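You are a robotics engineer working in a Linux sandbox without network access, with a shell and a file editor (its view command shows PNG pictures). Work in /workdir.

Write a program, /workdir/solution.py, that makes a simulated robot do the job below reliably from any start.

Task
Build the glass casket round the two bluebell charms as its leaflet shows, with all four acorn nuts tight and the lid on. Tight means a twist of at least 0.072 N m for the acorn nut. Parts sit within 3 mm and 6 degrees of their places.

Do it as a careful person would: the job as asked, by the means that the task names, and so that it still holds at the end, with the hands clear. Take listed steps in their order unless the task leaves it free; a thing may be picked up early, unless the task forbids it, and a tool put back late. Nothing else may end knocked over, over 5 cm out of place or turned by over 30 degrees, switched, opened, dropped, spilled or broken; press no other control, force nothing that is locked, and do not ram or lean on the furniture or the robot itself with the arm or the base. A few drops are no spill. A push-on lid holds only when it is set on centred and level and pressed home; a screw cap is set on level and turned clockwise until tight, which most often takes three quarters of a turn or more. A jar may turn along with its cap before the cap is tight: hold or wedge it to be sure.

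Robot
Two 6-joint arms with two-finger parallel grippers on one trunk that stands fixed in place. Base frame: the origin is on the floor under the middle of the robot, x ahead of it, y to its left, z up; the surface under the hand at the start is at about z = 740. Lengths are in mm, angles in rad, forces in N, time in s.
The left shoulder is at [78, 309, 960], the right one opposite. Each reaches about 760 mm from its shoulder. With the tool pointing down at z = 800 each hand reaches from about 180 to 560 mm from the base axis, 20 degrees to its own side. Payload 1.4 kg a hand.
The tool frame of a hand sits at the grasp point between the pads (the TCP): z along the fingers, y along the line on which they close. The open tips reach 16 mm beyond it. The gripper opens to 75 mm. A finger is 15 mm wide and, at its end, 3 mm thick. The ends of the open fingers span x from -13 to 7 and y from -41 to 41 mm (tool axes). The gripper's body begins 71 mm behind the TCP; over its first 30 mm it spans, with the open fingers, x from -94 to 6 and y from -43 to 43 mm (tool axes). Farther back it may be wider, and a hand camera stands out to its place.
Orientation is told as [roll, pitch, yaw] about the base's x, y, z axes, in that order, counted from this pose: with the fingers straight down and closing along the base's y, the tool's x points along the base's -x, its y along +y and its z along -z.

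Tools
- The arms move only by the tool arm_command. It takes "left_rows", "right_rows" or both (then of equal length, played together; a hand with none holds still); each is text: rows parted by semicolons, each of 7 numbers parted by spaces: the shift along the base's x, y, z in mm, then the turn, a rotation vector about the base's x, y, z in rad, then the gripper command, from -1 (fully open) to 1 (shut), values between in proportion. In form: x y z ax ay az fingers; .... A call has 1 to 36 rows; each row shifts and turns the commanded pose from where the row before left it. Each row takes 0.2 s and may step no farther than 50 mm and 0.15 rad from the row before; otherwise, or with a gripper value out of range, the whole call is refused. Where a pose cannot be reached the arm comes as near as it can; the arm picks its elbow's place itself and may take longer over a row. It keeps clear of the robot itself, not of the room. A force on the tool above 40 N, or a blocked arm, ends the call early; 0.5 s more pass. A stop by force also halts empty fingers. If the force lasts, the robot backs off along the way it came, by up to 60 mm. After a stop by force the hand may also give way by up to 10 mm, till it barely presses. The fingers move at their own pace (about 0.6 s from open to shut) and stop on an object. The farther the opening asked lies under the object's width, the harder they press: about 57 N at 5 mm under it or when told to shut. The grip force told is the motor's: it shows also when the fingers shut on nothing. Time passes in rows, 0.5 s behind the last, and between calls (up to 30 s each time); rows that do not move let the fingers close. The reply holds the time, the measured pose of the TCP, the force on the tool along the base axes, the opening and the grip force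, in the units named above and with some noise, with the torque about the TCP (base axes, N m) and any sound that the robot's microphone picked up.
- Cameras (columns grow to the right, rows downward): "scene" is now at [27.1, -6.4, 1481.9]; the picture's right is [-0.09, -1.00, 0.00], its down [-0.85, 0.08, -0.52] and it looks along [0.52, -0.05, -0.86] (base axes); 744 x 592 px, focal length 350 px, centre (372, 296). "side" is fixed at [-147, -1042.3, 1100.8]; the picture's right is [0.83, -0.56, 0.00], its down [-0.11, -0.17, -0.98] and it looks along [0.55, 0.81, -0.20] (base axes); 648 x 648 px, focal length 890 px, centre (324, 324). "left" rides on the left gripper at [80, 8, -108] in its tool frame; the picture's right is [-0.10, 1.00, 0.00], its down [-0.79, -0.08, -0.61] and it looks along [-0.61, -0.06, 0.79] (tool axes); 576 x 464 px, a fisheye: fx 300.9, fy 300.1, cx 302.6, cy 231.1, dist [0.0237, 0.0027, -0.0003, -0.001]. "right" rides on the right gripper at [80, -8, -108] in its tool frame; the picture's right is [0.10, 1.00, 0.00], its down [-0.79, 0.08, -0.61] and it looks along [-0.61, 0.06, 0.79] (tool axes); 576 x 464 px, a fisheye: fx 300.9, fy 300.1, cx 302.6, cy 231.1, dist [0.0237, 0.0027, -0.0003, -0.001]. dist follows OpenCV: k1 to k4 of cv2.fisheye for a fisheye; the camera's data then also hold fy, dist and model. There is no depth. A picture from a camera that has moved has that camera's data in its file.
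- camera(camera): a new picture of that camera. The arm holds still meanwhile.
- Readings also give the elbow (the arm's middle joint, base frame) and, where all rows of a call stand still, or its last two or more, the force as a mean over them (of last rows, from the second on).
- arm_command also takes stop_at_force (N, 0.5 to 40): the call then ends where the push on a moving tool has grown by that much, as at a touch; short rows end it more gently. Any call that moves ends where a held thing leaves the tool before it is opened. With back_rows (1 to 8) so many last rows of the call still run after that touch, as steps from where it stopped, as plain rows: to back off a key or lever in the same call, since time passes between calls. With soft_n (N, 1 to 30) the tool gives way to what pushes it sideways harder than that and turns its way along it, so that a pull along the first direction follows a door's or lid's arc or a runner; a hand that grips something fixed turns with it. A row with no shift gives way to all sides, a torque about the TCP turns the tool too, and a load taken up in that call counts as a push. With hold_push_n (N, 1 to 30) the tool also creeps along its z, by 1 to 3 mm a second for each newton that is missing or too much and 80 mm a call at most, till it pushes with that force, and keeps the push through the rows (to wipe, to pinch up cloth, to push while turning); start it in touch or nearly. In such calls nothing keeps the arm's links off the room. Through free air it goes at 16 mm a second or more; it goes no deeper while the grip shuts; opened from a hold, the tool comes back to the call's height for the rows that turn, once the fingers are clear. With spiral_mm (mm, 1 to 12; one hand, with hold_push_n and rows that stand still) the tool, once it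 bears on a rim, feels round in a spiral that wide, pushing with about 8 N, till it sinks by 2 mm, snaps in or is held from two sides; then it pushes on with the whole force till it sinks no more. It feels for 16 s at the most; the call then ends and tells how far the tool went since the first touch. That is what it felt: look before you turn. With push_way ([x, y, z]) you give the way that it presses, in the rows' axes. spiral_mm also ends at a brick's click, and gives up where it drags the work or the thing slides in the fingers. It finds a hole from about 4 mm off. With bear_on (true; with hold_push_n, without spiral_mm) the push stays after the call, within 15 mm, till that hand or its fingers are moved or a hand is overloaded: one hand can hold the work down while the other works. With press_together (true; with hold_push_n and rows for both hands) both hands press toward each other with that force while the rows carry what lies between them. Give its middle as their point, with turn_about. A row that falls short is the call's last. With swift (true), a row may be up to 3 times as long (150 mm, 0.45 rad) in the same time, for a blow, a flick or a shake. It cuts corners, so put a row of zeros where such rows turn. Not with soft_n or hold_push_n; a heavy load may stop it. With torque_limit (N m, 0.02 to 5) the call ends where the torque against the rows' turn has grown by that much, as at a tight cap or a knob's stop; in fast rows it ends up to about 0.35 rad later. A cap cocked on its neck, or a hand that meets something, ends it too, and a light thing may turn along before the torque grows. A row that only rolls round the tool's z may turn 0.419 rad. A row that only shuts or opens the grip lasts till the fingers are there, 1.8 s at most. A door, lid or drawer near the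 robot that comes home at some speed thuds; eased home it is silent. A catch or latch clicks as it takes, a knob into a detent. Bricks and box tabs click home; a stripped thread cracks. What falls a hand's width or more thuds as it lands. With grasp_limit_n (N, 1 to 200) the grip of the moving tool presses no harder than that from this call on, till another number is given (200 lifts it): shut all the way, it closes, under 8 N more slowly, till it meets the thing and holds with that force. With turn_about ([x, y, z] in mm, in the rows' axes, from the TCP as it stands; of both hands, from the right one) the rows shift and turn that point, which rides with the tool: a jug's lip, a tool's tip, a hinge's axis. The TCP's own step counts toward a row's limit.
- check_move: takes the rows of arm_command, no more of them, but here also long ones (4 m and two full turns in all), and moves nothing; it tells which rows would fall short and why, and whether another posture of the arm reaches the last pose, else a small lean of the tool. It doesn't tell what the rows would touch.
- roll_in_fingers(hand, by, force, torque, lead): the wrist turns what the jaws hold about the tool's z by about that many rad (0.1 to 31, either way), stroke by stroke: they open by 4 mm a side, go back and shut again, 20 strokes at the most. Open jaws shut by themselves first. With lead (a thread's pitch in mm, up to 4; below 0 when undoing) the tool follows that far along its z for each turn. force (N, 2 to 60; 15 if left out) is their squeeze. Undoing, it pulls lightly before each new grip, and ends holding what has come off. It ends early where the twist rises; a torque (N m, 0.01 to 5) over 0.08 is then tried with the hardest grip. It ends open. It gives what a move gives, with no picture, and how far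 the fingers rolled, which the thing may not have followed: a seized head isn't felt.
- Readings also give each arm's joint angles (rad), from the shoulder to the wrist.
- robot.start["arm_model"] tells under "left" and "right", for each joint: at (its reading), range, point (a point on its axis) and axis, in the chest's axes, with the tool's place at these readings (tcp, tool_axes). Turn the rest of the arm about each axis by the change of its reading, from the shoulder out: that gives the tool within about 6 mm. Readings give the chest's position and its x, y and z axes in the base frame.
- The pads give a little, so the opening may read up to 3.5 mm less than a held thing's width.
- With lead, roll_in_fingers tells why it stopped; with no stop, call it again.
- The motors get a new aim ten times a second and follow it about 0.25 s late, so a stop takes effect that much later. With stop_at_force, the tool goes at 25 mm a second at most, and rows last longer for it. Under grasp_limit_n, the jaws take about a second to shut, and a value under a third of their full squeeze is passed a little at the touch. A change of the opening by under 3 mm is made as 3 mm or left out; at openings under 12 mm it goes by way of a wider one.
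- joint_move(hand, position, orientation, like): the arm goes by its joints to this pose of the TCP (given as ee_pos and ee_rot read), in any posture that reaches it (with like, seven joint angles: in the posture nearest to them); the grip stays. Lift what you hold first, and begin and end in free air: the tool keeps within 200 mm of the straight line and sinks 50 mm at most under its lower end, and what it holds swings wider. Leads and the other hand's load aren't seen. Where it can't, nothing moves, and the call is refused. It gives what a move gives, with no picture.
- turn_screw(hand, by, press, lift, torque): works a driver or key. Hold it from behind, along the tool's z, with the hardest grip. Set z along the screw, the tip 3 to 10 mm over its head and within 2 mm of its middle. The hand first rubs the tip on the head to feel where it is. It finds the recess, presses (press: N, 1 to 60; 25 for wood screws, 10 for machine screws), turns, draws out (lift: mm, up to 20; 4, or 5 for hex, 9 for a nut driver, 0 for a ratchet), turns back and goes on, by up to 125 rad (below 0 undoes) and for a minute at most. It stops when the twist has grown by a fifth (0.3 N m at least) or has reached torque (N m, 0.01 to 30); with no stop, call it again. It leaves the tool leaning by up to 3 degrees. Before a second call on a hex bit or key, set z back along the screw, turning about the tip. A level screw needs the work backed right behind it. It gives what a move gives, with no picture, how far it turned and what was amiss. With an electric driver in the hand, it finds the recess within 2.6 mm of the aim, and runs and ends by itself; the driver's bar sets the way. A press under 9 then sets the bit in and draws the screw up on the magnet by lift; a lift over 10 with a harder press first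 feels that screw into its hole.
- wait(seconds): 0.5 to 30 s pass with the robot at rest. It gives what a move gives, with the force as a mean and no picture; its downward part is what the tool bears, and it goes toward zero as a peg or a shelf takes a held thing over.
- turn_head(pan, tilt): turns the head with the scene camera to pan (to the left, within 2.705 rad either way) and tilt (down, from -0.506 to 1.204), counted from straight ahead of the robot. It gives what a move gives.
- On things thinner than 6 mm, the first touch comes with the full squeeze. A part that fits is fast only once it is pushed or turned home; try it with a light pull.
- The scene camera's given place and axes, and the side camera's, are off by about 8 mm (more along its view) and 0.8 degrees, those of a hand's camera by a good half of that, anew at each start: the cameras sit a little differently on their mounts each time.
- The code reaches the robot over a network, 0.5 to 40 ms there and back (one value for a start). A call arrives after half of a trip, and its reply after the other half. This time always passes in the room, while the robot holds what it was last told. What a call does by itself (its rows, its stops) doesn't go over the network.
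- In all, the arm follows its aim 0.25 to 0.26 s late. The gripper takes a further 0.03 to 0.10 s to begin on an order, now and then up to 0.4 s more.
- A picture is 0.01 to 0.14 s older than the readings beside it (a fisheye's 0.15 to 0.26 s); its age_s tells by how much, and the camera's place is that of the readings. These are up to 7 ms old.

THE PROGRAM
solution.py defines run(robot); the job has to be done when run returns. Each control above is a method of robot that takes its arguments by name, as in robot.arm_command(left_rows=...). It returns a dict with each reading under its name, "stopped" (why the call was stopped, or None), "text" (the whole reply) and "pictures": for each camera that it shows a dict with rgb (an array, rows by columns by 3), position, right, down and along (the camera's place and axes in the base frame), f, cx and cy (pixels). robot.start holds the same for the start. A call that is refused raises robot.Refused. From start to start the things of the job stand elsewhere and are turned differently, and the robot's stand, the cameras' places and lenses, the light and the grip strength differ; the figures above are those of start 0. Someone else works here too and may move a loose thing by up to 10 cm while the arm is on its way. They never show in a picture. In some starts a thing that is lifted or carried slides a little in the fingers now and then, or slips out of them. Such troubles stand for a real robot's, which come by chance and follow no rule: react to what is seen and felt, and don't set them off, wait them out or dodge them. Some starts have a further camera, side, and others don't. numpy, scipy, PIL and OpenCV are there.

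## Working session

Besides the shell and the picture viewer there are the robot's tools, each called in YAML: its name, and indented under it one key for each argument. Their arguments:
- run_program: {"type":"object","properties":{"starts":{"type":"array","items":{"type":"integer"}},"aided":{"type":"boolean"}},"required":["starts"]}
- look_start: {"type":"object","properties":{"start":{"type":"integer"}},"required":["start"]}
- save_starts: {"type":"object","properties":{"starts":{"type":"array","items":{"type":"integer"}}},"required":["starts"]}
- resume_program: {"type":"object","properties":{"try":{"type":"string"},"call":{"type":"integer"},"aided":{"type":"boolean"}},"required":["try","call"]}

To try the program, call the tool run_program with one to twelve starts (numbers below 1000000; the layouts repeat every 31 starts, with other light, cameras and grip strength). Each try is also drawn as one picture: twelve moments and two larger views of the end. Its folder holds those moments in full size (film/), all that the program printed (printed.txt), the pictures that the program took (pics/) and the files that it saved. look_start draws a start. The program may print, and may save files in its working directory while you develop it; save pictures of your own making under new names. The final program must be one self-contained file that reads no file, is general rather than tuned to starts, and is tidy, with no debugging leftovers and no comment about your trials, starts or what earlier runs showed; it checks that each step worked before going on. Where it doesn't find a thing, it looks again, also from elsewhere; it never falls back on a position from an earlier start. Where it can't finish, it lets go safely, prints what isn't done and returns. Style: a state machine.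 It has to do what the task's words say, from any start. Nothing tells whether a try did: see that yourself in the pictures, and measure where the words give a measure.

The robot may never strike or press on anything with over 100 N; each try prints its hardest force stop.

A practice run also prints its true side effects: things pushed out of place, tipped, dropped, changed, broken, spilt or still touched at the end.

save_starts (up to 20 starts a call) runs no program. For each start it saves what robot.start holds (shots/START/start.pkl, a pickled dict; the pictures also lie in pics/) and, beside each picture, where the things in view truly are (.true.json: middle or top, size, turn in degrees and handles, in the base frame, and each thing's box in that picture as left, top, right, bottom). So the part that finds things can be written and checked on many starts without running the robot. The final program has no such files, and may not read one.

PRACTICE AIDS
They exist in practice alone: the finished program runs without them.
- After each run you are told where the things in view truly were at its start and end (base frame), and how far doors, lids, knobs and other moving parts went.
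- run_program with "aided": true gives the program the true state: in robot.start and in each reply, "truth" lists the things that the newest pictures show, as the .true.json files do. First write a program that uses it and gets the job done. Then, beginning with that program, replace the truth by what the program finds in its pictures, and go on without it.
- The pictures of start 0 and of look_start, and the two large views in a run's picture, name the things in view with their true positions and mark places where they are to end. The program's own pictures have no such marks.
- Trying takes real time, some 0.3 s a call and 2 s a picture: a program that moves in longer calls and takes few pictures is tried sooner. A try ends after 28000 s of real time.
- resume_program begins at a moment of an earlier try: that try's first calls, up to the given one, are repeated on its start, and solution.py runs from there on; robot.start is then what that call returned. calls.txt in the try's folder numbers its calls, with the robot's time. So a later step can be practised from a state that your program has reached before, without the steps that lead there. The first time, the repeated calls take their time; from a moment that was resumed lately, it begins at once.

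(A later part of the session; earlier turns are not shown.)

View /workdir/pics/m.png

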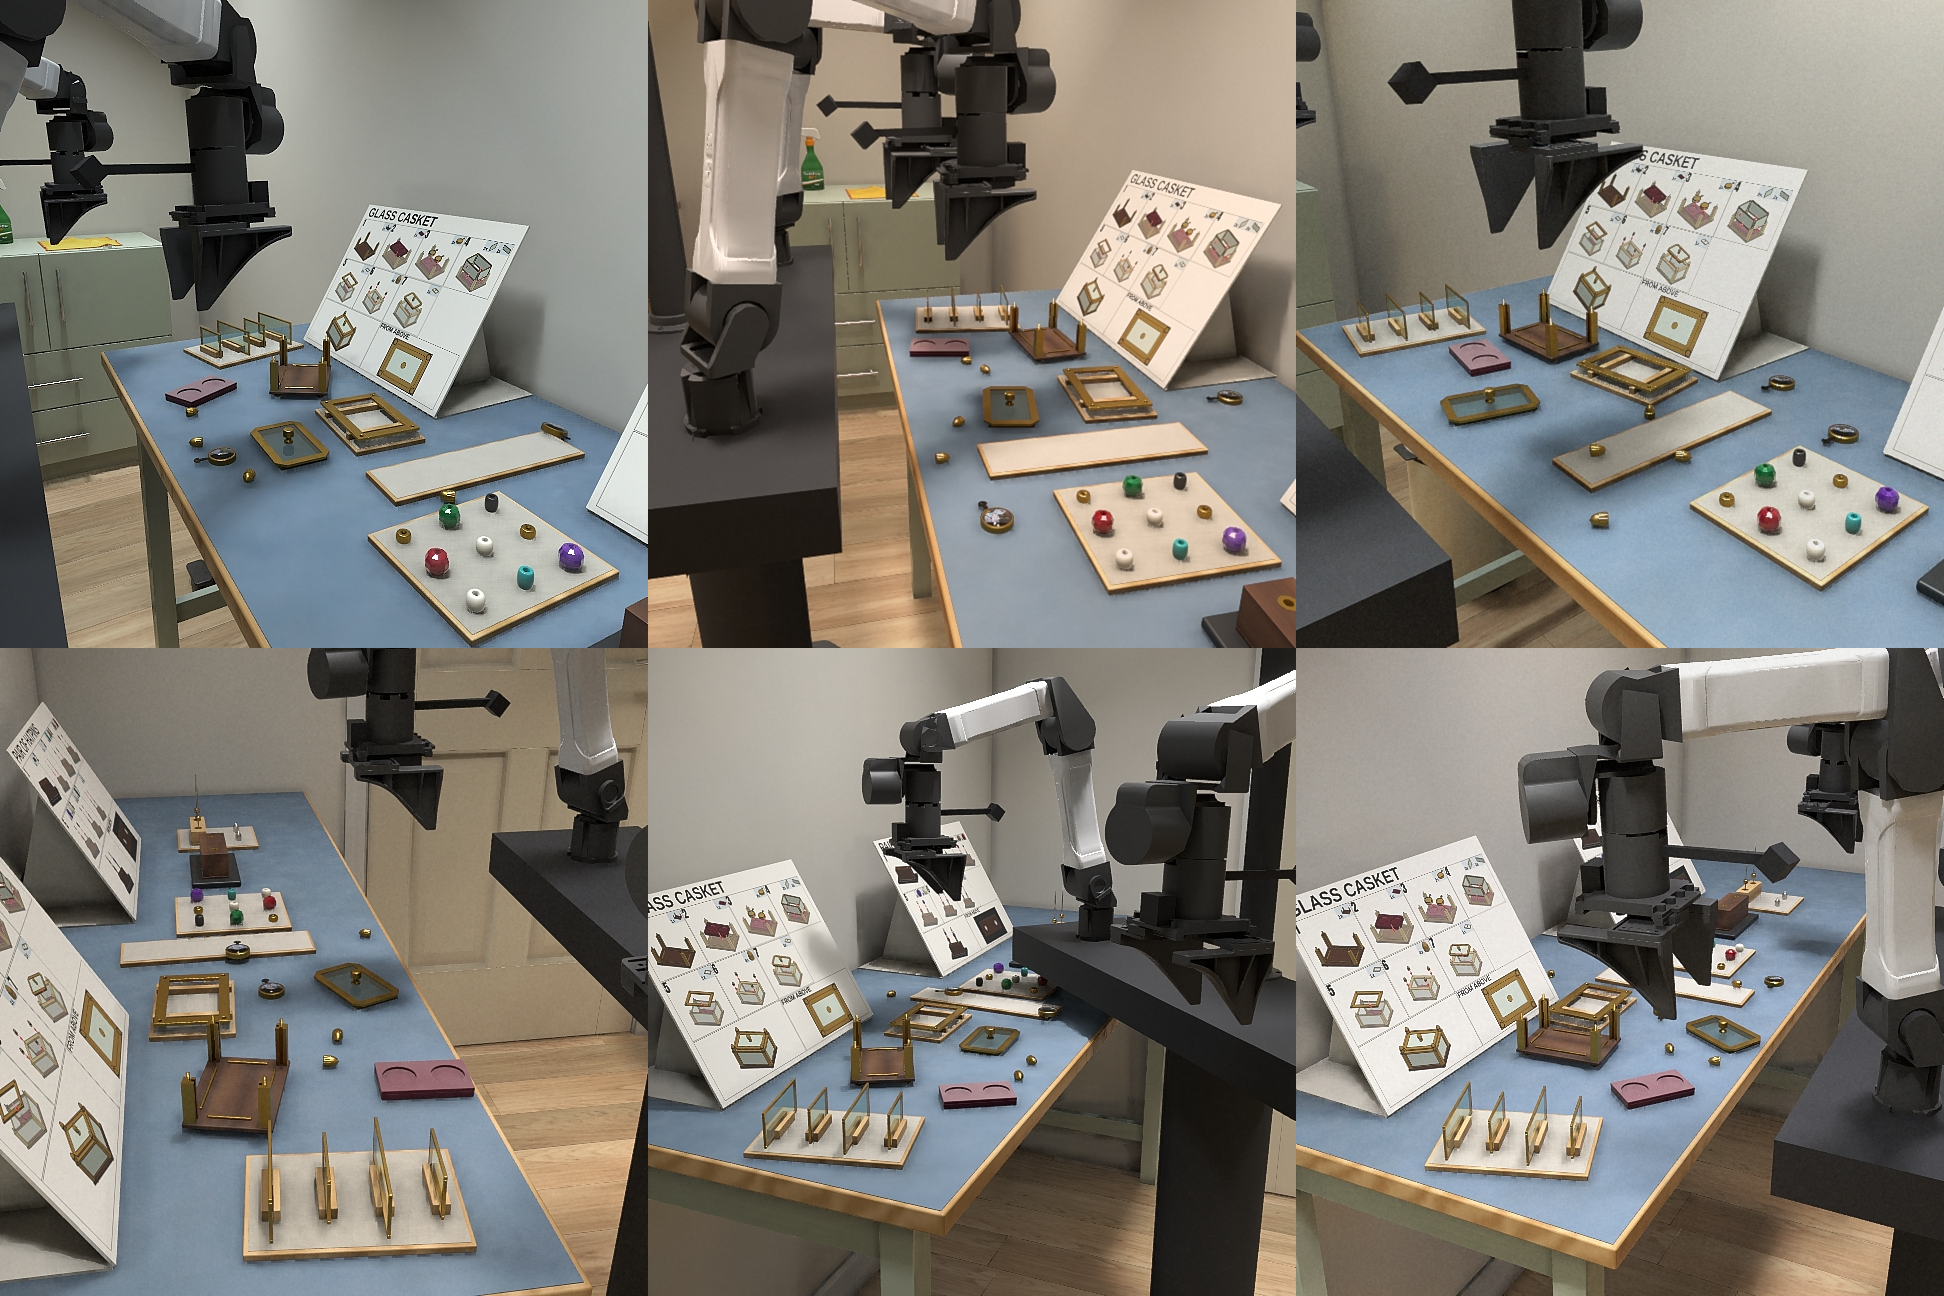

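look_start:
  start: 3

```text
time: 0.0
left_ee_pos: [281.3, 437.4, 1001.4]
left_ee_rot: [0.014, -0.005, 0.0]
left_force: [-0.5, -0.3, -0.7]
left_wrist_torque: [0.0, 0.0, -0.02]
left_finger_gap: 75.0
left_grip_force: 0.0
left_joint angles: [-0.473, 0.094, 0.0, 1.642, 1.395, 1.581, -0.471]
left_elbow: [100.0, 320.0, 1222.8]
right_ee_pos: [341.3, -242.1, 1007.8]
right_ee_rot: [0.003, 0.002, -0.002]
right_force: [0.2, -0.1, 0.2]
right_wrist_torque: [-0.04, 0.0, -0.02]
right_finger_gap: 75.0
right_grip_force: 0.1
right_joint angles: [0.175, 0.23, 0.0, 1.457, 1.454, 1.566, 0.176]
right_elbow: [138.8, -286.1, 1217.1]
chest position: [-0.1, 0.0, 960.0]
chest axes: [[1.0, 0.0, 0.0], [0.0, 1.0, 0.0], [0.0, 0.0, 1.0]]
head pan, tilt: [0.033, 1.096]
pictures: runs/003_start3/pics/000_scene.png, runs/003_start3/pics/000_right.png, runs/003_start3/pics/000_left.png, runs/003_start3/pics/000_side.png
```

```bash
cd /workdir; cat > kin.py <<'E'
import numpy as np,pickle
from scipy.spatial.transform import Rotation as Rot
d=pickle.load(open('shots/1/start.pkl','rb'))
np.set_printoptions(precision=4,suppress=True)
for h in('left','right'):
    m=d['arm_model'][h]
    q=np.array(m['at']);P=np.array(m['point']);A=np.array(m['axis'])
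    # bring to zero config
    def fk(qn):
        R=np.eye(3);t=np.zeros(3);out=[]
        for i in range(7):
            out.append((R@P[i]+t,R@A[i]))
            if np.linalg.norm(A[i])<.5: continue
            Ri=Rot.from_rotvec(A[i]/np.linalg.norm(A[i])*(qn[i]-q[i])).as_matrix()
            ti=P[i]-Ri@P[i]
            t=R@ti+t;R=R@Ri
        return out,R@np.array(m['tcp'])+t,(R@np.array(m['tool_axes']).T).T
    o,t,ax=fk([0,0,0,np.pi/2,np.pi/2,np.pi/2,0])
    print(h)
    for a in o: print(a)
    print(t,ax)
E
python3 kin.py; ls runs/*; python3 -c "
import cv2
a=cv2.imread('shots/3/pics/000_side.png')[130:390,230:520]
cv2.imwrite('pics/m.png',cv2.resize(a,None,fx=4,fy=4,interpolation=cv2.INTER_CUBIC))"
```

```text
left
(array([ 60. , 300. , -40.9]), array([ 0.,  0., -1.]))
(array([ 80.001, 300.038,   0.   ]), array([0., 1., 0.]))
(array([ 80.001, 300.038,   0.   ]), array([0., 0., 0.]))
(array([ 80.0061, 299.9833, 263.9768]), array([ 0.,  1., -0.]))
(array([324.9818, 300.0189, 323.974 ]), array([0., 1., 0.]))
(array([364.4684, 300.0189, 250.0316]), array([ 1., -0., -0.]))
(array([324.9322, 299.991 , 214.6713]), array([-0.    , -0.0001,  1.    ]))
[280.9297 300.0554  83.732 ] [[-1.     -0.     -0.    ]
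 [-0.      1.      0.0001]
 [ 0.      0.0001 -1.    ]]
right
(array([  60. , -300. ,  -40.9]), array([0., 0., 1.]))
(array([  80.0302, -299.9725,    0.    ]), array([-0.0001,  1.    ,  0.    ]))
(array([  80.0302, -299.9725,    0.    ]), array([0., 0., 0.]))
(array([  79.9757, -299.9515,  263.9599]), array([-0.0001,  1.    , -0.    ]))
(array([ 324.9643, -299.9677,  323.9552]), array([-0.0001,  1.    , -0.    ]))
(array([ 364.4777, -299.9946,  249.9915]), array([-1.    , -0.    , -0.0001]))
(array([ 325.0256, -300.0285,  214.6495]), array([-0.,  0., -1.]))
[ 281.0494 -299.9477   83.6251] [[-1.     -0.0001 -0.0001]
 [-0.0001  1.      0.    ]
 [-0.      0.     -1.    ]]
pics
```

View /workdir/runs/003_start3/pics/000_right.png

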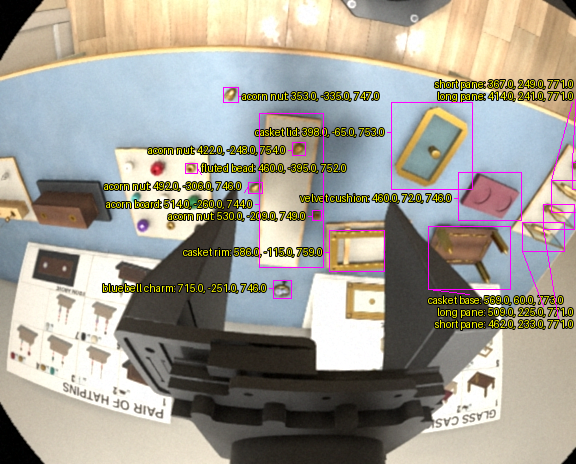

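```bash
mkdir -p /workdir/dev; cd /workdir; cat > dev/base0.py <<'E'
import numpy as np, pickle, time, os
from scipy.spatial.transform import Rotation as Rot
np.set_printoptions(precision=2,suppress=True,linewidth=160)
R0=np.diag([-1.,1,-1])
def rpy(r,p,y): return Rot.from_euler('xyz',[r,p,y]).as_matrix()@R0
def rv(v): return Rot.from_rotvec(v).as_matrix()
def lg(R): return Rot.from_matrix(R).as_rotvec()
D=np.radians
class Bot:
    def __init__(s,robot):
        s.r=robot; s.last=robot.start; s.log=[]; s.grip={'left':-1,'right':-1}
        s.cmd={h:s.pose(h) for h in('left','right')}
    def pose(s,h):
        return np.array(s.last[h+'_ee_pos']),rpy(*s.last[h+'_ee_rot'])
    def rec(s,tag,rep):
        s.last=rep
        s.log.append((tag,{k:v for k,v in rep.items()},{h:(s.cmd[h][0].copy(),s.cmd[h][1].copy()) for h in s.cmd}))
        return rep
    def go(s,h,p,R,g=None,step=40,astep=.12,hold=1,**kw):
        if g is not None: s.grip[h]=g
        p0,R_0=s.cmd[h]; d=np.array(p,float)-p0; w=lg(R@R_0.T)
        n=int(max(1,np.ceil(np.linalg.norm(d)/step),np.ceil(np.linalg.norm(w)/astep)))
        row=' '.join('%.4f'%x for x in [*(d/n),*(w/n),s.grip[h]])
        rows=[row]*n+['0 0 0 0 0 0 %.3f'%s.grip[h]]*hold
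        s.cmd[h]=(np.array(p,float),R)
        while rows:
            rep=s.r.arm_command(**{h+'_rows':';'.join(rows[:36])},**kw); rows=rows[36:]
        s.rec('go',rep)
        pm,Rm=s.pose(h)
        print(h,'t',rep['time'],'cmd',np.array(p),'err',pm-p,np.degrees(lg(Rm@R.T)),'F',rep[h+'_force'],'gap',rep[h+'_finger_gap'],rep['stopped'],list(rep.get('pictures',{})))
        return rep
    def cam(s,c,tag=''):
        return s.rec('cam_'+c+tag,s.r.camera(camera=c))
    def save(s,n='log.pkl'):
        pickle.dump(s.log,open(n,'wb'))
E
cat > dev/e1.py <<'E'
def run(robot):
    b=Bot(robot)
    print(os.getcwd(),[a for a in dir(robot) if not a.startswith('_')])
    r=b.go('right',[341,-242,1007],rpy(0,0,0))
    print(r['text'])
    r=b.go('right',[341,-242,1007],rpy(0,0,0))
    r=b.go('right',[341,-242,1007],rpy(0,0,0))
    r=b.go('right',[300,-450,1007],rpy(0,0,D(-30)))
    r=b.cam('scene');print(r['text'])
    b.go('left',[450,200,1000],rpy(0,D(-30),D(-10)))
    b.cam('left')
    for y in (170,80,0,-80):
      for x,z in ((690,950),(650,880)):
        b.go('left',[x,y,z],rpy(0,D(-60),D(-10)))
        b.cam('left')
    b.go('left',[450,200,1000],rpy(0,D(-30),D(-10)))
    r=robot.check_move(left_rows='200 -200 -150 0 0.5 0 -1');print(r)
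    r=robot.turn_head(pan=0,tilt=0.95);print(r['text'],r.keys())
    b.save()
E
cat dev/base0.py dev/e1.py > solution.py
```

```text
(no output)
```

run_program:
  starts: [3]
  aided: true

```text
start 3: the program ran to its end; ended at 22 s after 26 calls; force stops 0; side effects: none; picture: runs/004_start3/film.png
truly, at the start (base frame, mm): casket base middle [569.0, 60.0, 773.0], turned 93.0 degrees; velvet cushion middle [460.0, 72.0, 746.0], turned 80.0 degrees; bluebell charm middle [715.0, -251.0, 746.0], turned 82.0 degrees; bluebell charm middle [660.0, -382.0, 746.0], turned 86.0 degrees; long pane middle [509.0, 225.0, 771.0], turned -100.0 degrees; short pane middle [462.0, 233.0, 771.0], turned -100.0 degrees; long pane middle [414.0, 241.0, 771.0], turned -100.0 degrees; short pane middle [367.0, 249.0, 771.0], turned -100.0 degrees; casket rim middle [586.0, -115.0, 759.0], turned -81.0 degrees; casket lid middle [398.0, -65.0, 753.0], turned 165.0 degrees; acorn nut middle [422.0, -248.0, 754.0], turned 59.0 degrees; acorn nut middle [353.0, -335.0, 747.0], turned 147.0 degrees; acorn nut middle [492.0, -306.0, 746.0], turned -142.0 degrees; acorn nut middle [530.0, -209.0, 749.0], turned 82.0 degrees; acorn board middle [514.0, -260.0, 744.0], turned -92.0 degrees; fluted bead middle [460.0, -395.0, 752.0], turned 0.0 degrees
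truly, at the end (base frame, mm): casket base middle [569.0, 60.0, 773.0], turned 93.0 degrees; velvet cushion middle [460.0, 72.0, 746.0], turned 80.0 degrees; bluebell charm middle [715.0, -251.0, 746.0], turned 82.0 degrees; bluebell charm middle [660.0, -382.0, 746.0], turned 86.0 degrees; long pane middle [509.0, 225.0, 771.0], turned -100.0 degrees; short pane middle [462.0, 233.0, 771.0], turned -100.0 degrees; long pane middle [414.0, 241.0, 771.0], turned -100.0 degrees; short pane middle [367.0, 249.0, 771.0], turned -100.0 degrees; casket rim middle [586.0, -115.0, 759.0], turned -81.0 degrees; casket lid middle [398.0, -65.0, 753.0], turned 165.0 degrees; acorn nut middle [422.0, -248.0, 754.0], turned 59.0 degrees; acorn nut middle [353.0, -335.0, 747.0], turned 147.0 degrees; acorn nut middle [492.0, -306.0, 746.0], turned -142.0 degrees; acorn nut middle [530.0, -209.0, 749.0], turned 82.0 degrees; pane board middle [438.0, 237.0, 750.0], turned -100.0 degrees; faceted bead middle [460.0, -445.0, 758.0], turned 0.0 degrees
0, 771.0], 'size': [108.0, 3.0, 46.0], 'yaw': -100.0, 'tilt': 0, 'foot_top_z': [748.0, 793.0]}, {'name': 'short pane', 'centre': [367.0, 249.0, 771.0], 'size': [68.0, 3.0, 46.0], 'yaw': -100.0, 'tilt': 0, 'foot_top_z': [748.0, 793.0]}, {'name': 'casket rim', 'centre': [586.0, -115.0, 759.0], 'size': [128.0, 88.0, 4.0], 'yaw': -81.0, 'tilt': 0, 'foot_top_z': [757.0, 761.0]}, {'name': 'casket lid', 'centre': [398.0, -65.0, 753.0], 'size': [112.0, 72.0, 26.0], 'yaw': 165.0, 'tilt': 0, 'foot_top_z': [740.0, 766.0]}, {'name': 'acorn nut', 'centre': [422.0, -248.0, 754.0], 'size': [13.0, 13.0, 18.0], 'yaw': 59.0, 'tilt': 90, 'foot_top_z': [745.0, 763.0]}, {'name': 'acorn nut', 'centre': [353.0, -335.0, 747.0], 'size': [13.0, 13.0, 18.0], 'yaw':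 147.0, 'tilt': 90, 'foot_top_z': [740.0, 753.0]}, {'name': 'acorn nut', 'centre': [492.0, -306.0, 746.0], 'size': [13.0, 13.0, 18.0], 'yaw': -142.0, 'tilt': 90, 'foot_top_z': [737.0, 755.0]}, {'name': 'acorn nut', 'centre': [530.0, -209.0, 749.0], 'size': [13.0, 13.0, 18.0], 'yaw': 82.0, 'tilt': 0, 'foot_top_z': [740.0, 758.0]}, {'name': 'pane board', 'centre': [438.0, 237.0, 750.0], 'size': [130.0, 190.0, 20.0], 'yaw': -100.0, 'tilt': 0, 'foot_top_z': [740.0, 760.0]}, {'name': 'faceted bead', 'centre': [460.0, -445.0, 758.0], 'size': [22.0, 22.0, 20.0], 'yaw': 0.0, 'tilt': 0, 'foot_top_z': [748.0, 768.0]}], 'pictures': {}}
time: 22.4
left_ee_pos: [432.2, 235.1, 965.3]
left_ee_rot: [0.002, -0.522, -0.167]
left_force: [0.3, -0.7, -0.6]
left_wrist_torque: [-0.01, -0.02, 0.07]
left_finger_gap: 75.0
left_grip_force: 0.1
left_joint angles: [0.175, 0.098, 0.0, 1.822, 0.702, 1.576, 0.005]
left_elbow: [105.0, 292.0, 1222.9]
right_ee_pos: [301.4, -450.1, 1006.7]
right_ee_rot: [0.0, -0.003, -0.524]
right_force: [-0.4, -0.3, 0.0]
right_wrist_torque: [-0.01, -0.02, -0.01]
right_finger_gap: 75.0
right_grip_force: 0.1
right_joint angles: [-0.552, 0.218, 0.0, 1.477, 1.445, 1.571, -0.028]
right_elbow: [125.9, -340.0, 1217.7]
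chest position: [-0.1, 0.0, 960.0]
chest axes: [[1.0, 0.0, 0.0], [0.0, 1.0, 0.0], [0.0, 0.0, 1.0]]
head pan, tilt: [0.0, 0.949] dict_keys(['stopped', 'text', 'time', 'left_ee_pos', 'left_ee_rot', 'left_force', 'left_wrist_torque', 'left_finger_gap', 'left_grip_force', 'left_joint angles', 'left_elbow', 'right_ee_pos', 'right_ee_rot', 'right_force', 'right_wrist_torque', 'right_finger_gap', 'right_grip_force', 'right_joint angles', 'right_elbow', 'chest position', 'chest axes', 'head pan, tilt', 'truth', 'pictures'])
```

```bash
cd /workdir; ls runs/004_start3 runs/004_start3/pics; cut -c1-260 runs/004_start3/printed.txt | head -70; cat runs/004_start3/calls.txt | cut -c1-200
```

```text
runs/004_start3:
calls.txt
film
film.png
log.pkl
pics
printed.txt
solution.py

runs/004_start3/pics:
000_left.json
000_left.png
000_right.json
000_right.png
000_scene.json
000_scene.png
000_side.json
000_side.png
005_scene.json
005_scene.png
007_left.json
007_left.png
009_left.json
009_left.png
012_left.json
012_left.png
014_left.json
014_left.png
016_left.json
016_left.png
018_left.json
018_left.png
021_left.json
021_left.png
023_left.json
023_left.png
025_left.json
025_left.png
/workdir/runs/004_start3 ['Refused', 'start']
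right t 1.0 cmd [ 341 -242 1007] err [ 0.5 -0.3  0.4] [ 0.29  0.11 -0.11] F [-0.3, 0.0, 0.0] gap 75.0 None []
time: 1.0
left_ee_pos: [281.4, 437.4, 1001.3]
left_ee_rot: [0.014, -0.005, 0.0]
left_force: [-0.1, 0.1, 0.1]
left_wrist_torque: [0.01, 0.01, 0.0]
left_finger_gap: 75.0
left_grip_force: 0.0
left_joint angles: [-0.473, 0.094, 0.0, 1.642, 1.395, 1.581, -0.471]
left_elbow: [100.0, 320.0, 1222.8]
right_ee_pos: [341.5, -242.3, 1007.4]
right_ee_rot: [0.005, 0.002, -0.002]
right_force: [-0.3, 0.0, 0.0]
right_wrist_torque: [0.0, -0.03, 0.01]
right_finger_gap: 75.0
right_grip_force: 0.0
right_joint angles: [0.173, 0.23, 0.0, 1.459, 1.452, 1.566, 0.175]
right_elbow: [138.8, -286.1, 1217.1]
right joints allow a turn about the tool's z of: [1.92, -2.269]
chest position: [-0.1, 0.0, 960.0]
chest axes: [[1.0, 0.0, 0.0], [0.0, 1.0, 0.0], [0.0, 0.0, 1.0]]
head pan, tilt: [0.033, 1.096]
right t 1.9 cmd [ 341 -242 1007] err [ 0.4 -0.3  0.4] [ 0.29  0.11 -0.11] F [-0.1, 0.3, 0.9] gap 75.0 None []
right t 2.9 cmd [ 341 -242 1007] err [ 0.4 -0.3  0.4] [ 0.29  0.11 -0.11] F [0.1, 0.1, 0.5] gap 75.0 None []
right t 4.8 cmd [ 300 -450 1007] err [ 1.6  0.2 -0.3] [-0.21 -0.14  0.09] F [3.2, -2.1, 1.6] gap 75.0 None []
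taken
left t 7.1 cmd [ 450  200 1000] err [ 0.6  1.4 -1.2] [ 0.01  0.03 -0.31] F [1.6, -0.8, 1.2] gap 75.0 None []
left t 9.3 cmd [690 170 950] err [-1.4 -1.6  1.7] [0.08 0.11 0.07] F [-6.8, 1.9, -0.7] gap 75.0 None []
left t 10.6 cmd [650 170 880] err [ 0.3  1.5 -5.2] [ 0.25  0.55 -0.12] F [2.7, -0.4, -1.0] gap 75.0 None []
left t 12.2 cmd [690  80 950] err [0.3 0.2 2.7] [-0.07 -0.38 -0.31] F [-3.1, 0.4, -0.4] gap 75.0 None []
left t 13.5 cmd [650  80 880] err [ 1.6  2.5 -4.4] [ 0.32  0.65 -0.25] F [6.2, -2.7, -1.4] gap 75.0 None []
left t 14.7 cmd [690   0 950] err [0.  4.4 4.5] [-0.33 -0.74 -0.26] F [-3.1, 1.5, 0.0] gap 75.0 None []
left t 16.1 cmd [650   0 880] err [ -3.8   3.9 -16.4] [ 1.    1.63 -0.27] F [8.8, -4.6, -3.1] gap 75.0 None []
left t 17.2 cmd [690 -80 950] err [-20.5  40.6 -44. ] [ 0.65  1.11 -0.38] F [-1.5, 1.3, 0.3] gap 75.0 None []
left t 18.5 cmd [650 -80 880] err [-14.   35.7 -27.3] [-0.36 -0.57 -0.25] F [1.6, 0.1, 0.5] gap 75.0 None []
left t 21.3 cmd [ 450  200 1000] err [-17.8  35.1 -34.7] [0.11 0.07 0.49] F [1.0, -0.4, 0.0] gap 75.0 None []
{'stopped': None, 'text': "left hand would fall short: row 1 (row 1: the arm can't take that pose from this posture; short by 126.0 mm and 0.192 rad; no clear posture reaches the last pose from here)", 'left hand would fall short': "row 1 (row 1: the arm can't
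time: 22.4
left_ee_pos: [432.2, 235.1, 965.3]
left_ee_rot: [0.002, -0.522, -0.167]
left_force: [0.3, -0.7, -0.6]
left_wrist_torque: [-0.01, -0.02, 0.07]
left_finger_gap: 75.0
left_grip_force: 0.1
left_joint angles: [0.175, 0.098, 0.0, 1.822, 0.702, 1.576, 0.005]
left_elbow: [105.0, 292.0, 1222.9]
right_ee_pos: [301.4, -450.1, 1006.7]
right_ee_rot: [0.0, -0.003, -0.524]
right_force: [-0.4, -0.3, 0.0]
right_wrist_torque: [-0.01, -0.02, -0.01]
right_finger_gap: 75.0
right_grip_force: 0.1
right_joint angles: [-0.552, 0.218, 0.0, 1.477, 1.445, 1.571, -0.028]
right_elbow: [125.9, -340.0, 1217.7]
chest position: [-0.1, 0.0, 960.0]
chest axes: [[1.0, 0.0, 0.0], [0.0, 1.0, 0.0], [0.0, 0.0, 1.0]]
head pan, tilt: [0.0, 0.949] dict_keys(['stopped', 'text', 'time', 'left_ee_pos', 'left_ee_rot', 'left_force', 'left_wrist_torque', 'left_finger_gap', 'left_grip_force', 'left_joint angles', 'left_elbow', 'right_ee_pos', 'right_ee_rot', 'right_force', 'right_w
1 1.0 s arm_command
2 1.9 s arm_command
3 2.9 s arm_command
4 4.8 s arm_command
5 4.8 s camera
6 7.1 s arm_command
7 7.1 s camera
8 9.3 s arm_command
9 9.3 s camera
10 10.6 s arm_command
11 10.6 s camera
12 12.2 s arm_command
13 12.2 s camera
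14 13.5 s arm_command
15 13.5 s camera
16 14.7 s arm_command
17 14.7 s camera
18 16.1 s arm_command
19 16.1 s camera
20 17.2 s arm_command
21 17.2 s camera
22 18.5 s arm_command
23 18.5 s camera
24 21.3 s arm_command
25 21.3 s check_move
26 22.4 s turn_head
```

View /workdir/runs/004_start3/film.png

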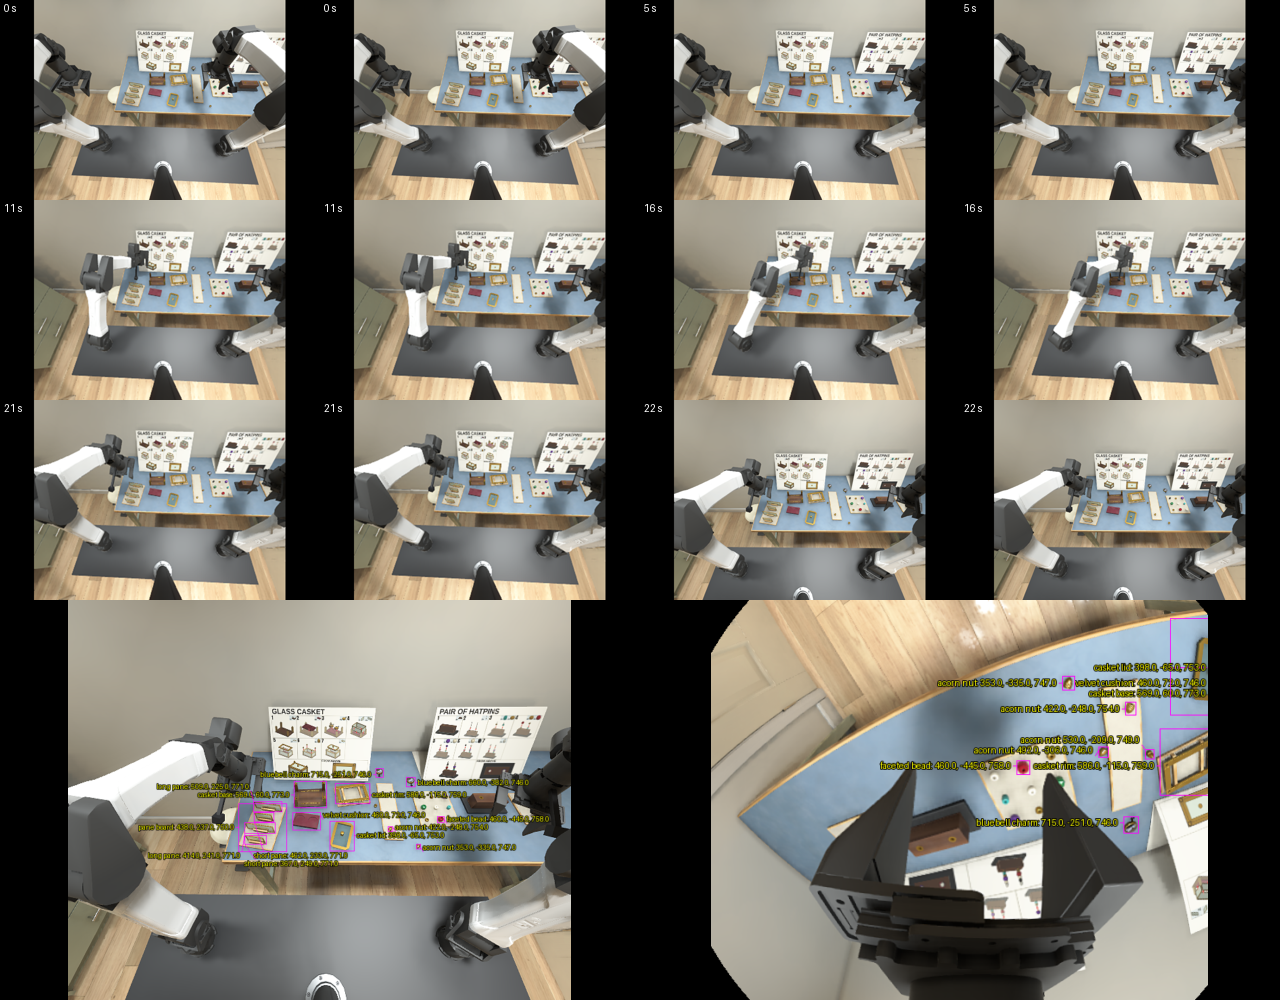

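```bash
cd /workdir; python3 -c "
import cv2,numpy as np
ims=[cv2.imread(f'runs/004_start3/pics/{s:03d}_left.png')[::-1,::-1] for s in [9,12,14,16,18,21,23,25] if __import__('os').path.exists(f'runs/004_start3/pics/{s:03d}_left.png')]
cv2.imwrite('pics/m.png',np.vstack([np.hstack(ims[:3]),np.hstack(ims[3:6]),np.hstack(ims[6:]+ims[:1])]))
"
```

```text
(no output)
```

View /workdir/pics/m.png

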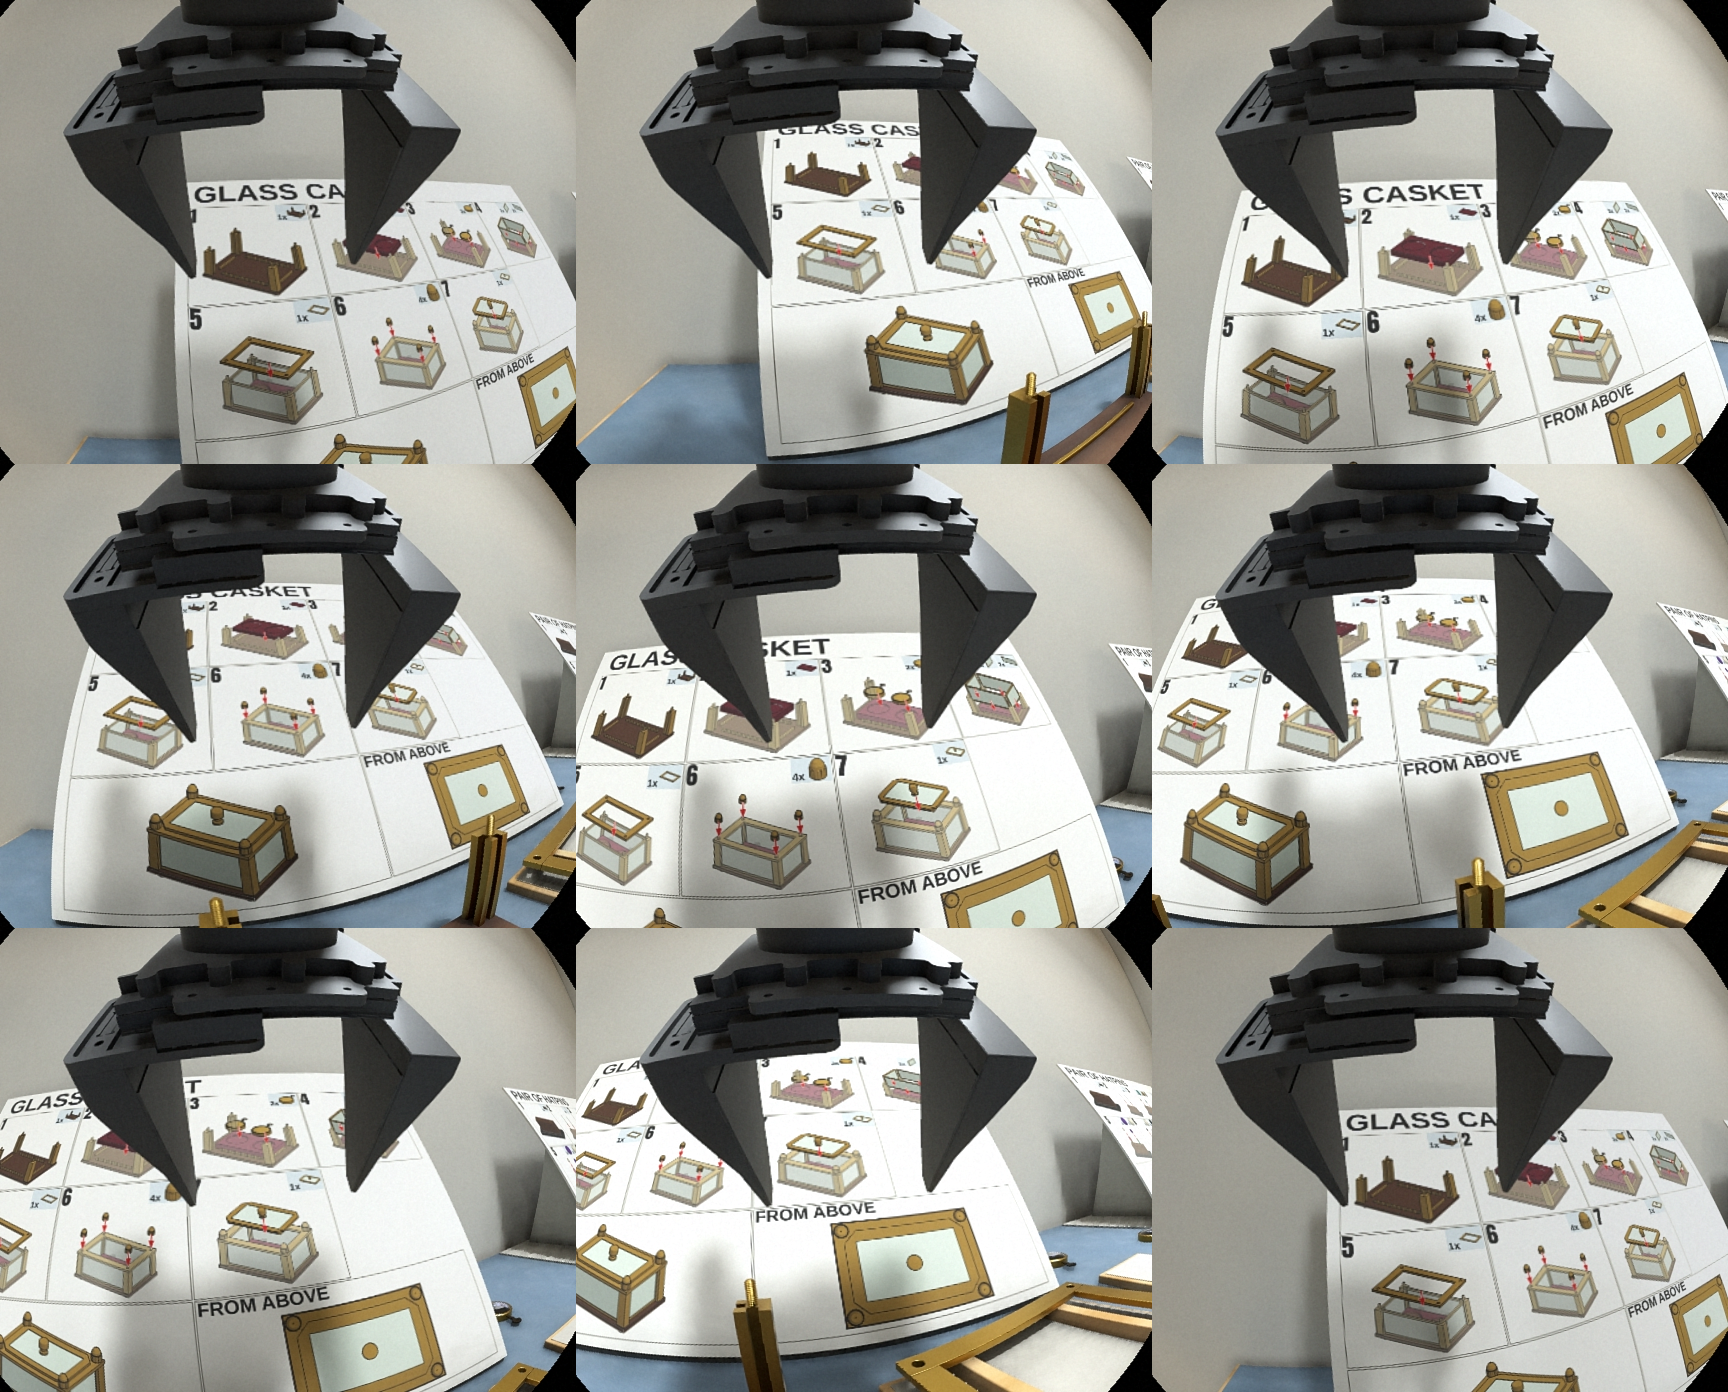

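```bash
cd /workdir; cat >> dev/base0.py <<'E'

SIDE={'left':1,'right':-1}
QLO=np.array([-2.583,-1.535,0.035,-1.535,0.035,-2.059]); QHI=np.array([3.019,2.059,3.054,1.535,3.106,2.059])
def Rz(a): return rv([0,0,a])
def Ry(a): return rv([0,a,0])
def Rx(a): return rv([a,0,0])
def fk(h,q):
    s=SIDE[h]
    R=Rz(-s*q[0]); p=np.array([60,300.*s,960])+R@[20,0,0]
    R=R@Ry(q[1]); p=p+R@[0,0,264]
    R=R@Ry(q[2]-np.pi/2); p=p+R@[245,0,60]
    R=R@Ry(q[3]-np.pi/2); p=p+R@[0,0,-74]
    R=R@Rx(s*(q[4]-np.pi/2))@Rz(s*q[5]); p=p+R@[-44,0,-166.3]
    return p,R@R0
def ik(h,p,R):
    s=SIDE[h]
    w=np.array(p)+R@[-44,0,-166.3]-[60,300.*s,960]
    az=np.arctan2(w[1],w[0]); M=Rz(-az)@R@R0
    r=np.hypot(w[0],w[1])-20
    up=M[:,2]; pit=np.arctan2(up[0],up[2]); rol=np.arcsin(-up[1])
    N=(Ry(pit)@Rx(rol)).T@M; yaw=np.arctan2(N[1,0],N[0,0])
    x,z=r+74*np.sin(pit),w[2]+74*np.cos(pit)
    L1,L2=264.,np.hypot(245,60); d=np.hypot(x,z)
    c=(d*d-L1*L1-L2*L2)/(2*L1*L2)
    e=np.arccos(np.clip(c,-1,1))
    q2=np.arctan2(x,z)-np.arctan2(L2*np.sin(e),L1+L2*np.cos(e))
    q4=e+np.arctan2(60,245)
    q=np.array([-s*az,q2,q4,pit-q2-q4+np.pi,s*rol+np.pi/2,s*yaw])
    return q,L1+L2-d,min((q-QLO).min(),(QHI-q).min())
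def joints(rep,h): return np.array(rep[h+'_joint angles'])[[0,1,3,4,5,6]]
E
cat > t.py <<'E'
exec(open('dev/base0.py').read())
L=pickle.load(open('runs/004_start3/log.pkl','rb'))
for tag,r,c in L:
    if tag=='go':
      for h in('left','right'):
        q=joints(r,h);p,R=fk(h,q)
        print(h,p-r[h+'_ee_pos'],np.degrees(lg(R@rpy(*r[h+'_ee_rot']).T)),ik(h,p,R)[0]-q,ik(h,*c[h])[1:],np.degrees(ik(h,*c[h])[0]-q))
E
python3 t.py
```

```text
left [-0.13  0.17 -0.06] [-0.01  0.01  0.12] [ 0. -0.  0. -0.  0.  0.] (np.float64(121.61056179795384), np.float64(0.13959997569563654)) [ 0.05 -0.03 -0.01  0.02 -0.   -0.07]
right [0.12 0.1  0.05] [-0.01 -0.1   0.  ] [-0. -0. -0.  0.  0. -0.] (np.float64(93.48129026105676), np.float64(0.08460231388710593)) [ 0.21 -0.11  0.23 -0.09  0.27  0.09]
left [-0.13  0.17 -0.06] [-0.01  0.01  0.12] [ 0. -0.  0. -0.  0.  0.] (np.float64(121.61056179795384), np.float64(0.13959997569563654)) [ 0.05 -0.03 -0.01  0.02 -0.   -0.07]
right [0.22 0.1  0.05] [-0.01 -0.1   0.  ] [-0. -0. -0.  0.  0. -0.] (np.float64(93.48129026105676), np.float64(0.08460231388710593)) [ 0.21 -0.11  0.23 -0.09  0.27  0.09]
left [-0.13  0.17 -0.06] [-0.01  0.01  0.12] [ 0. -0.  0. -0.  0.  0.] (np.float64(121.61056179795384), np.float64(0.13959997569563654)) [ 0.05 -0.03 -0.01  0.02 -0.   -0.07]
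right [0.22 0.1  0.05] [-0.01 -0.1   0.  ] [-0. -0. -0.  0.  0. -0.] (np.float64(93.48129026105676), np.float64(0.08460231388710593)) [ 0.21 -0.11  0.23 -0.09  0.27  0.09]
left [-0.13  0.17 -0.06] [-0.01  0.01  0.12] [ 0. -0.  0. -0.  0.  0.] (np.float64(121.61056179795384), np.float64(0.13959997569563654)) [ 0.05 -0.03 -0.01  0.02 -0.   -0.07]
right [ 0.05 -0.23  0.31] [-0.06 -0.07 -0.  ] [-0.  0.  0.  0.  0. -0.] (np.float64(95.77843049510022), np.float64(0.08750678291131808)) [-0.22 -0.02  0.09  0.26 -0.13 -0.13]
left [ 0.28 -0.56  0.37] [-0.02 -0.1  -0.04] [ 0.  0. -0.  0.  0.  0.] (np.float64(111.90901523719316), np.float64(0.6838694850236153)) [ 0.21 -0.06 -0.14  0.29  0.28  0.49]
right [-0.11  0.06 -0.03] [ 0.06  0.13 -0.  ] [ 0.  0.  0. -0.  0.  0.] (np.float64(95.77843049510022), np.float64(0.08750678291131808)) [-0.22 -0.14  0.09  0.14 -0.01 -0.13]
left [-0.1  -0.43 -0.47] [-0.06  0.01  0.01] [-0. -0. -0.  0.  0. -0.] (np.float64(54.543135924971466), np.float64(1.1330917128586349)) [-0.27  0.25 -0.05 -0.33 -0.3  -0.18]
right [-0.21 -0.03 -0.03] [ 0.03  0.08 -0.  ] [ 0. -0.  0. -0.  0.  0.] (np.float64(95.77843049510022), np.float64(0.08750678291131808)) [-0.11 -0.14  0.09  0.14 -0.01 -0.13]
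left [0.6  0.66 0.61] [-0.05  0.    0.1 ] [-0.  0. -0.  0.  0. -0.] (np.float64(110.40996711880791), np.float64(1.3287791960832351)) [ 0.26 -0.68  0.52 -0.41  0.21  0.2 ]
right [-0.21 -0.03 -0.03] [ 0.03  0.08 -0.  ] [ 0. -0.  0. -0.  0.  0.] (np.float64(95.77843049510022), np.float64(0.08750678291131808)) [-0.11 -0.14  0.09  0.14 -0.01 -0.13]
left [-0.12  0.52 -0.03] [0.1  0.06 0.04] [-0. -0.  0. -0.  0. -0.] (np.float64(29.48060758209681), np.float64(0.8845207110449851)) [ 0.1   0.37 -0.31  0.28  0.25  0.32]
right [-0.21  0.07 -0.03] [ 0.03  0.08 -0.  ] [ 0. -0.  0. -0.  0.  0.] (np.float64(95.77843049510022), np.float64(0.08750678291131808)) [-0.11 -0.14  0.09  0.14 -0.01 -0.13]
left [-0.17  0.09  0.1 ] [ 0.02 -0.01  0.04] [ 0. -0.  0. -0.  0.  0.] (np.float64(82.49148535961325), np.float64(1.2298826950036545)) [ 0.36 -0.68  0.73 -0.7   0.45  0.36]
right [-0.21 -0.03 -0.03] [ 0.03  0.08 -0.  ] [ 0. -0.  0. -0.  0.  0.] (np.float64(95.77843049510022), np.float64(0.08750678291131808)) [-0.11 -0.14  0.09  0.14 -0.01 -0.13]
left [-0.19 -0.51  0.2 ] [-0.05 -0.05  0.02] [ 0.  0. -0.  0.  0.  0.] (np.float64(-3.696997929005647), np.float64(0.2051710078601731)) [ 0.37  2.16 -3.71  2.54  0.5   0.37]
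right [-0.21 -0.03 -0.03] [ 0.03  0.08 -0.  ] [ 0. -0.  0. -0.  0.  0.] (np.float64(95.77843049510022), np.float64(0.08750678291131808)) [-0.11 -0.14  0.09  0.14 -0.01 -0.13]
left [-0.26  0.01 -0.82] [ 0.02  0.14 -0.03] [ 0. -0.  0. -0.  0.  0.] (np.float64(46.00503078080499), np.float64(1.056154465925976)) [ 0.2  -0.89 -0.91 -0.16  0.44  0.26]
right [-0.21  0.07 -0.03] [ 0.03  0.08 -0.  ] [ 0. -0.  0. -0.  0.  0.] (np.float64(95.77843049510022), np.float64(0.08750678291131808)) [-0.11 -0.14  0.09  0.14 -0.01 -0.13]
left [-0.28 -0.21  0.2 ] [ 0.03 -0.05  0.04] [ 0.  0. -0.  0.  0. -0.] (np.float64(-45.49551470084327), np.float64(0.2051710078601731)) [ 2.13 -2.09 -2.34  3.65  2.09  1.4 ]
right [-0.21 -0.03 -0.03] [ 0.03  0.08 -0.  ] [ 0. -0.  0. -0.  0.  0.] (np.float64(95.77843049510022), np.float64(0.08750678291131808)) [-0.11 -0.14  0.09  0.14 -0.01 -0.13]
left [-0.36  0.09 -0.4 ] [ 0.04  0.09 -0.03] [ 0.  0. -0.  0.  0.  0.] (np.float64(0.6090843582370553), np.float64(0.30235918092430536)) [  2.07  16.35 -39.46  24.21   1.96   1.39]
right [-0.21  0.07 -0.13] [ 0.03  0.08 -0.  ] [ 0. -0.  0. -0.  0.  0.] (np.float64(95.77843049510022), np.float64(0.08750678291131808)) [-0.11 -0.14  0.09  0.14 -0.01 -0.13]
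left [-0.16 -0.22 -0.45] [ 0.04  0.13 -0.12] [-0.  0.  0. -0.  0. -0.] (np.float64(111.90901523719316), np.float64(0.6838694850236153)) [  4.91   5.04 -13.72   8.54   2.17   3.99]
right [-0.21  0.07 -0.13] [ 0.03  0.08 -0.  ] [ 0. -0.  0. -0.  0.  0.] (np.float64(95.77843049510022), np.float64(0.08750678291131808)) [-0.11 -0.14  0.09  0.14 -0.01 -0.13]
```

```bash
cd /workdir; cat > dev/e2.py <<'E'
def view(b,h,tgt,az,pitch,tt,tag,zmin=822):
    R=Rz(D(az))@Ry(D(-pitch))@R0
    p=np.array(tgt,float)-R@np.array(tt,float)
    q,m,jm=ik(h,p,R)
    cam=p+R@[80,0,-108]
    if m<8 or jm<0.02 or p[2]<zmin or cam[2]<zmin+20:
        print('skip',tag,az,pitch,p,m,jm);return
    b.go(h,p,R,hold=2); b.cam(h,tag)
def run(robot):
    b=Bot(robot)
    b.go('right',[300,-450,1000],rpy(0,0,D(-30)))
    b.go('left',[450,200,1000],rpy(0,D(-30),D(-10)))
    for az,pi,tt in [(-25,20,(10,0,70)),(-25,20,(40,0,90)),(-25,40,(30,0,70)),(0,30,(30,0,75)),(-60,30,(30,0,75)),(-25,55,(50,0,60)),(-25,10,(-10,0,65))]:
        view(b,'left',[569,60,773],az,pi,tt,'base')
    view(b,'left',[569-38,60+58,795],-25,45,(50,0,0),'post',820)
    view(b,'left',[569-38,60-58,795],-25,45,(50,0,0),'post',820)
    view(b,'left',[569+38,60+58,795],-50,30,(30,0,20),'post',820)
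    b.go('left',[450,100,900],rpy(0,0,D(-20)))
    for az,pi,tt in [(-10,0,(10,0,60)),(-10,0,(30,0,80)),(-10,30,(30,0,50)),(-60,20,(30,0,50))]:
        view(b,'left',[460,72,752],az,pi,tt,'cushion',790)
    b.go('left',[400,150,900],rpy(0,0,D(-20)))
    for az,pi,tt in [(-10,0,(20,0,60)),(-10,40,(40,0,40)),(-90,0,(20,0,60)),(-55,10,(20,0,60)),(-10,60,(60,0,20))]:
        view(b,'left',[367,249,775],az,pi,tt,'pane',815)
    b.go('left',[400,250,950],rpy(0,0,D(-20)))
    b.go('left',[600,50,960],rpy(0,D(-60),D(-20)))
    for p in ([700,20,940],[720,40,955]):
      b.go('left',p,rpy(0,D(-75),D(-15)),hold=2); b.cam('left','leaf')
    b.go('left',[600,50,960],rpy(0,D(-60),D(-20)))
    b.go('left',[300,400,960],rpy(0,0,0))
    b.go('right',[400,-250,950],rpy(0,0,0))
    for az,pi,tt in [(15,20,(10,0,70)),(15,20,(40,0,70)),(15,50,(50,0,40)),(50,40,(40,0,50))]:
        view(b,'right',[586,-115,760],az,pi,tt,'rim',795)
    b.go('right',[450,-150,900],rpy(0,0,0))
    for az,pi,tt in [(75,0,(10,0,70)),(15,0,(20,0,70)),(15,50,(50,0,30)),(60,60,(60,0,20))]:
        view(b,'right',[398,-65,750],az,pi,tt,'lid',795)
    b.go('right',[400,-200,900],rpy(0,0,0))
    for az,pi,tt in [(0,0,(5,0,35)),(59,0,(5,0,35)),(-31,40,(30,0,20)),(59,40,(30,0,20))]:
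        view(b,'right',[353,-335,747],az,pi,tt,'nut',775)
    b.go('right',[400,-250,850],rpy(0,0,0))
    view(b,'right',[422,-248,754],-31,30,(20,0,25),'nut',775)
    view(b,'right',[530,-209,749],10,30,(20,0,30),'nut',775)
    b.go('right',[550,-300,850],rpy(0,D(-30),0))
    for az,pi,tt in [(0,30,(10,0,45)),(0,50,(30,0,30))]:
        view(b,'right',[660,-382,750],az,pi,tt,'charm',780)
        view(b,'right',[715,-251,750],az,pi+10,tt,'charm',780)
    b.go('right',[400,-250,950],rpy(0,0,0))
    b.save()
E
cat dev/base0.py dev/e2.py > solution.py
cat > mont.py <<'E'
import sys,pickle,cv2,numpy as np
def montage(ims,cols,out='pics/m.png',sc=1):
    H=max(i.shape[0] for i in ims);W=max(i.shape[1] for i in ims)
    ims=[cv2.copyMakeBorder(i,0,H-i.shape[0],0,W-i.shape[1],cv2.BORDER_CONSTANT) for i in ims]
    while len(ims)%cols: ims.append(ims[0]*0)
    m=np.vstack([np.hstack(ims[i:i+cols]) for i in range(0,len(ims),cols)])
    cv2.imwrite(out,cv2.resize(m,None,fx=sc,fy=sc,interpolation=cv2.INTER_CUBIC if sc>1 else cv2.INTER_AREA))
if __name__=='__main__':
    L=pickle.load(open(sys.argv[1]+'/log.pkl','rb'));ims=[]
    for i,(tag,r,c) in enumerate(L):
        if any(tag.endswith(t) for t in sys.argv[2].split(',')):
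            for k,p in r['pictures'].items():
                im=np.ascontiguousarray(p['rgb'][...,::-1]);cv2.putText(im,str(i),(5,20),0,.6,(0,255,0),2);ims.append(im)
    montage(ims,int(sys.argv[3]) if len(sys.argv)>3 else 3)
E
```

```text
(no output)
```

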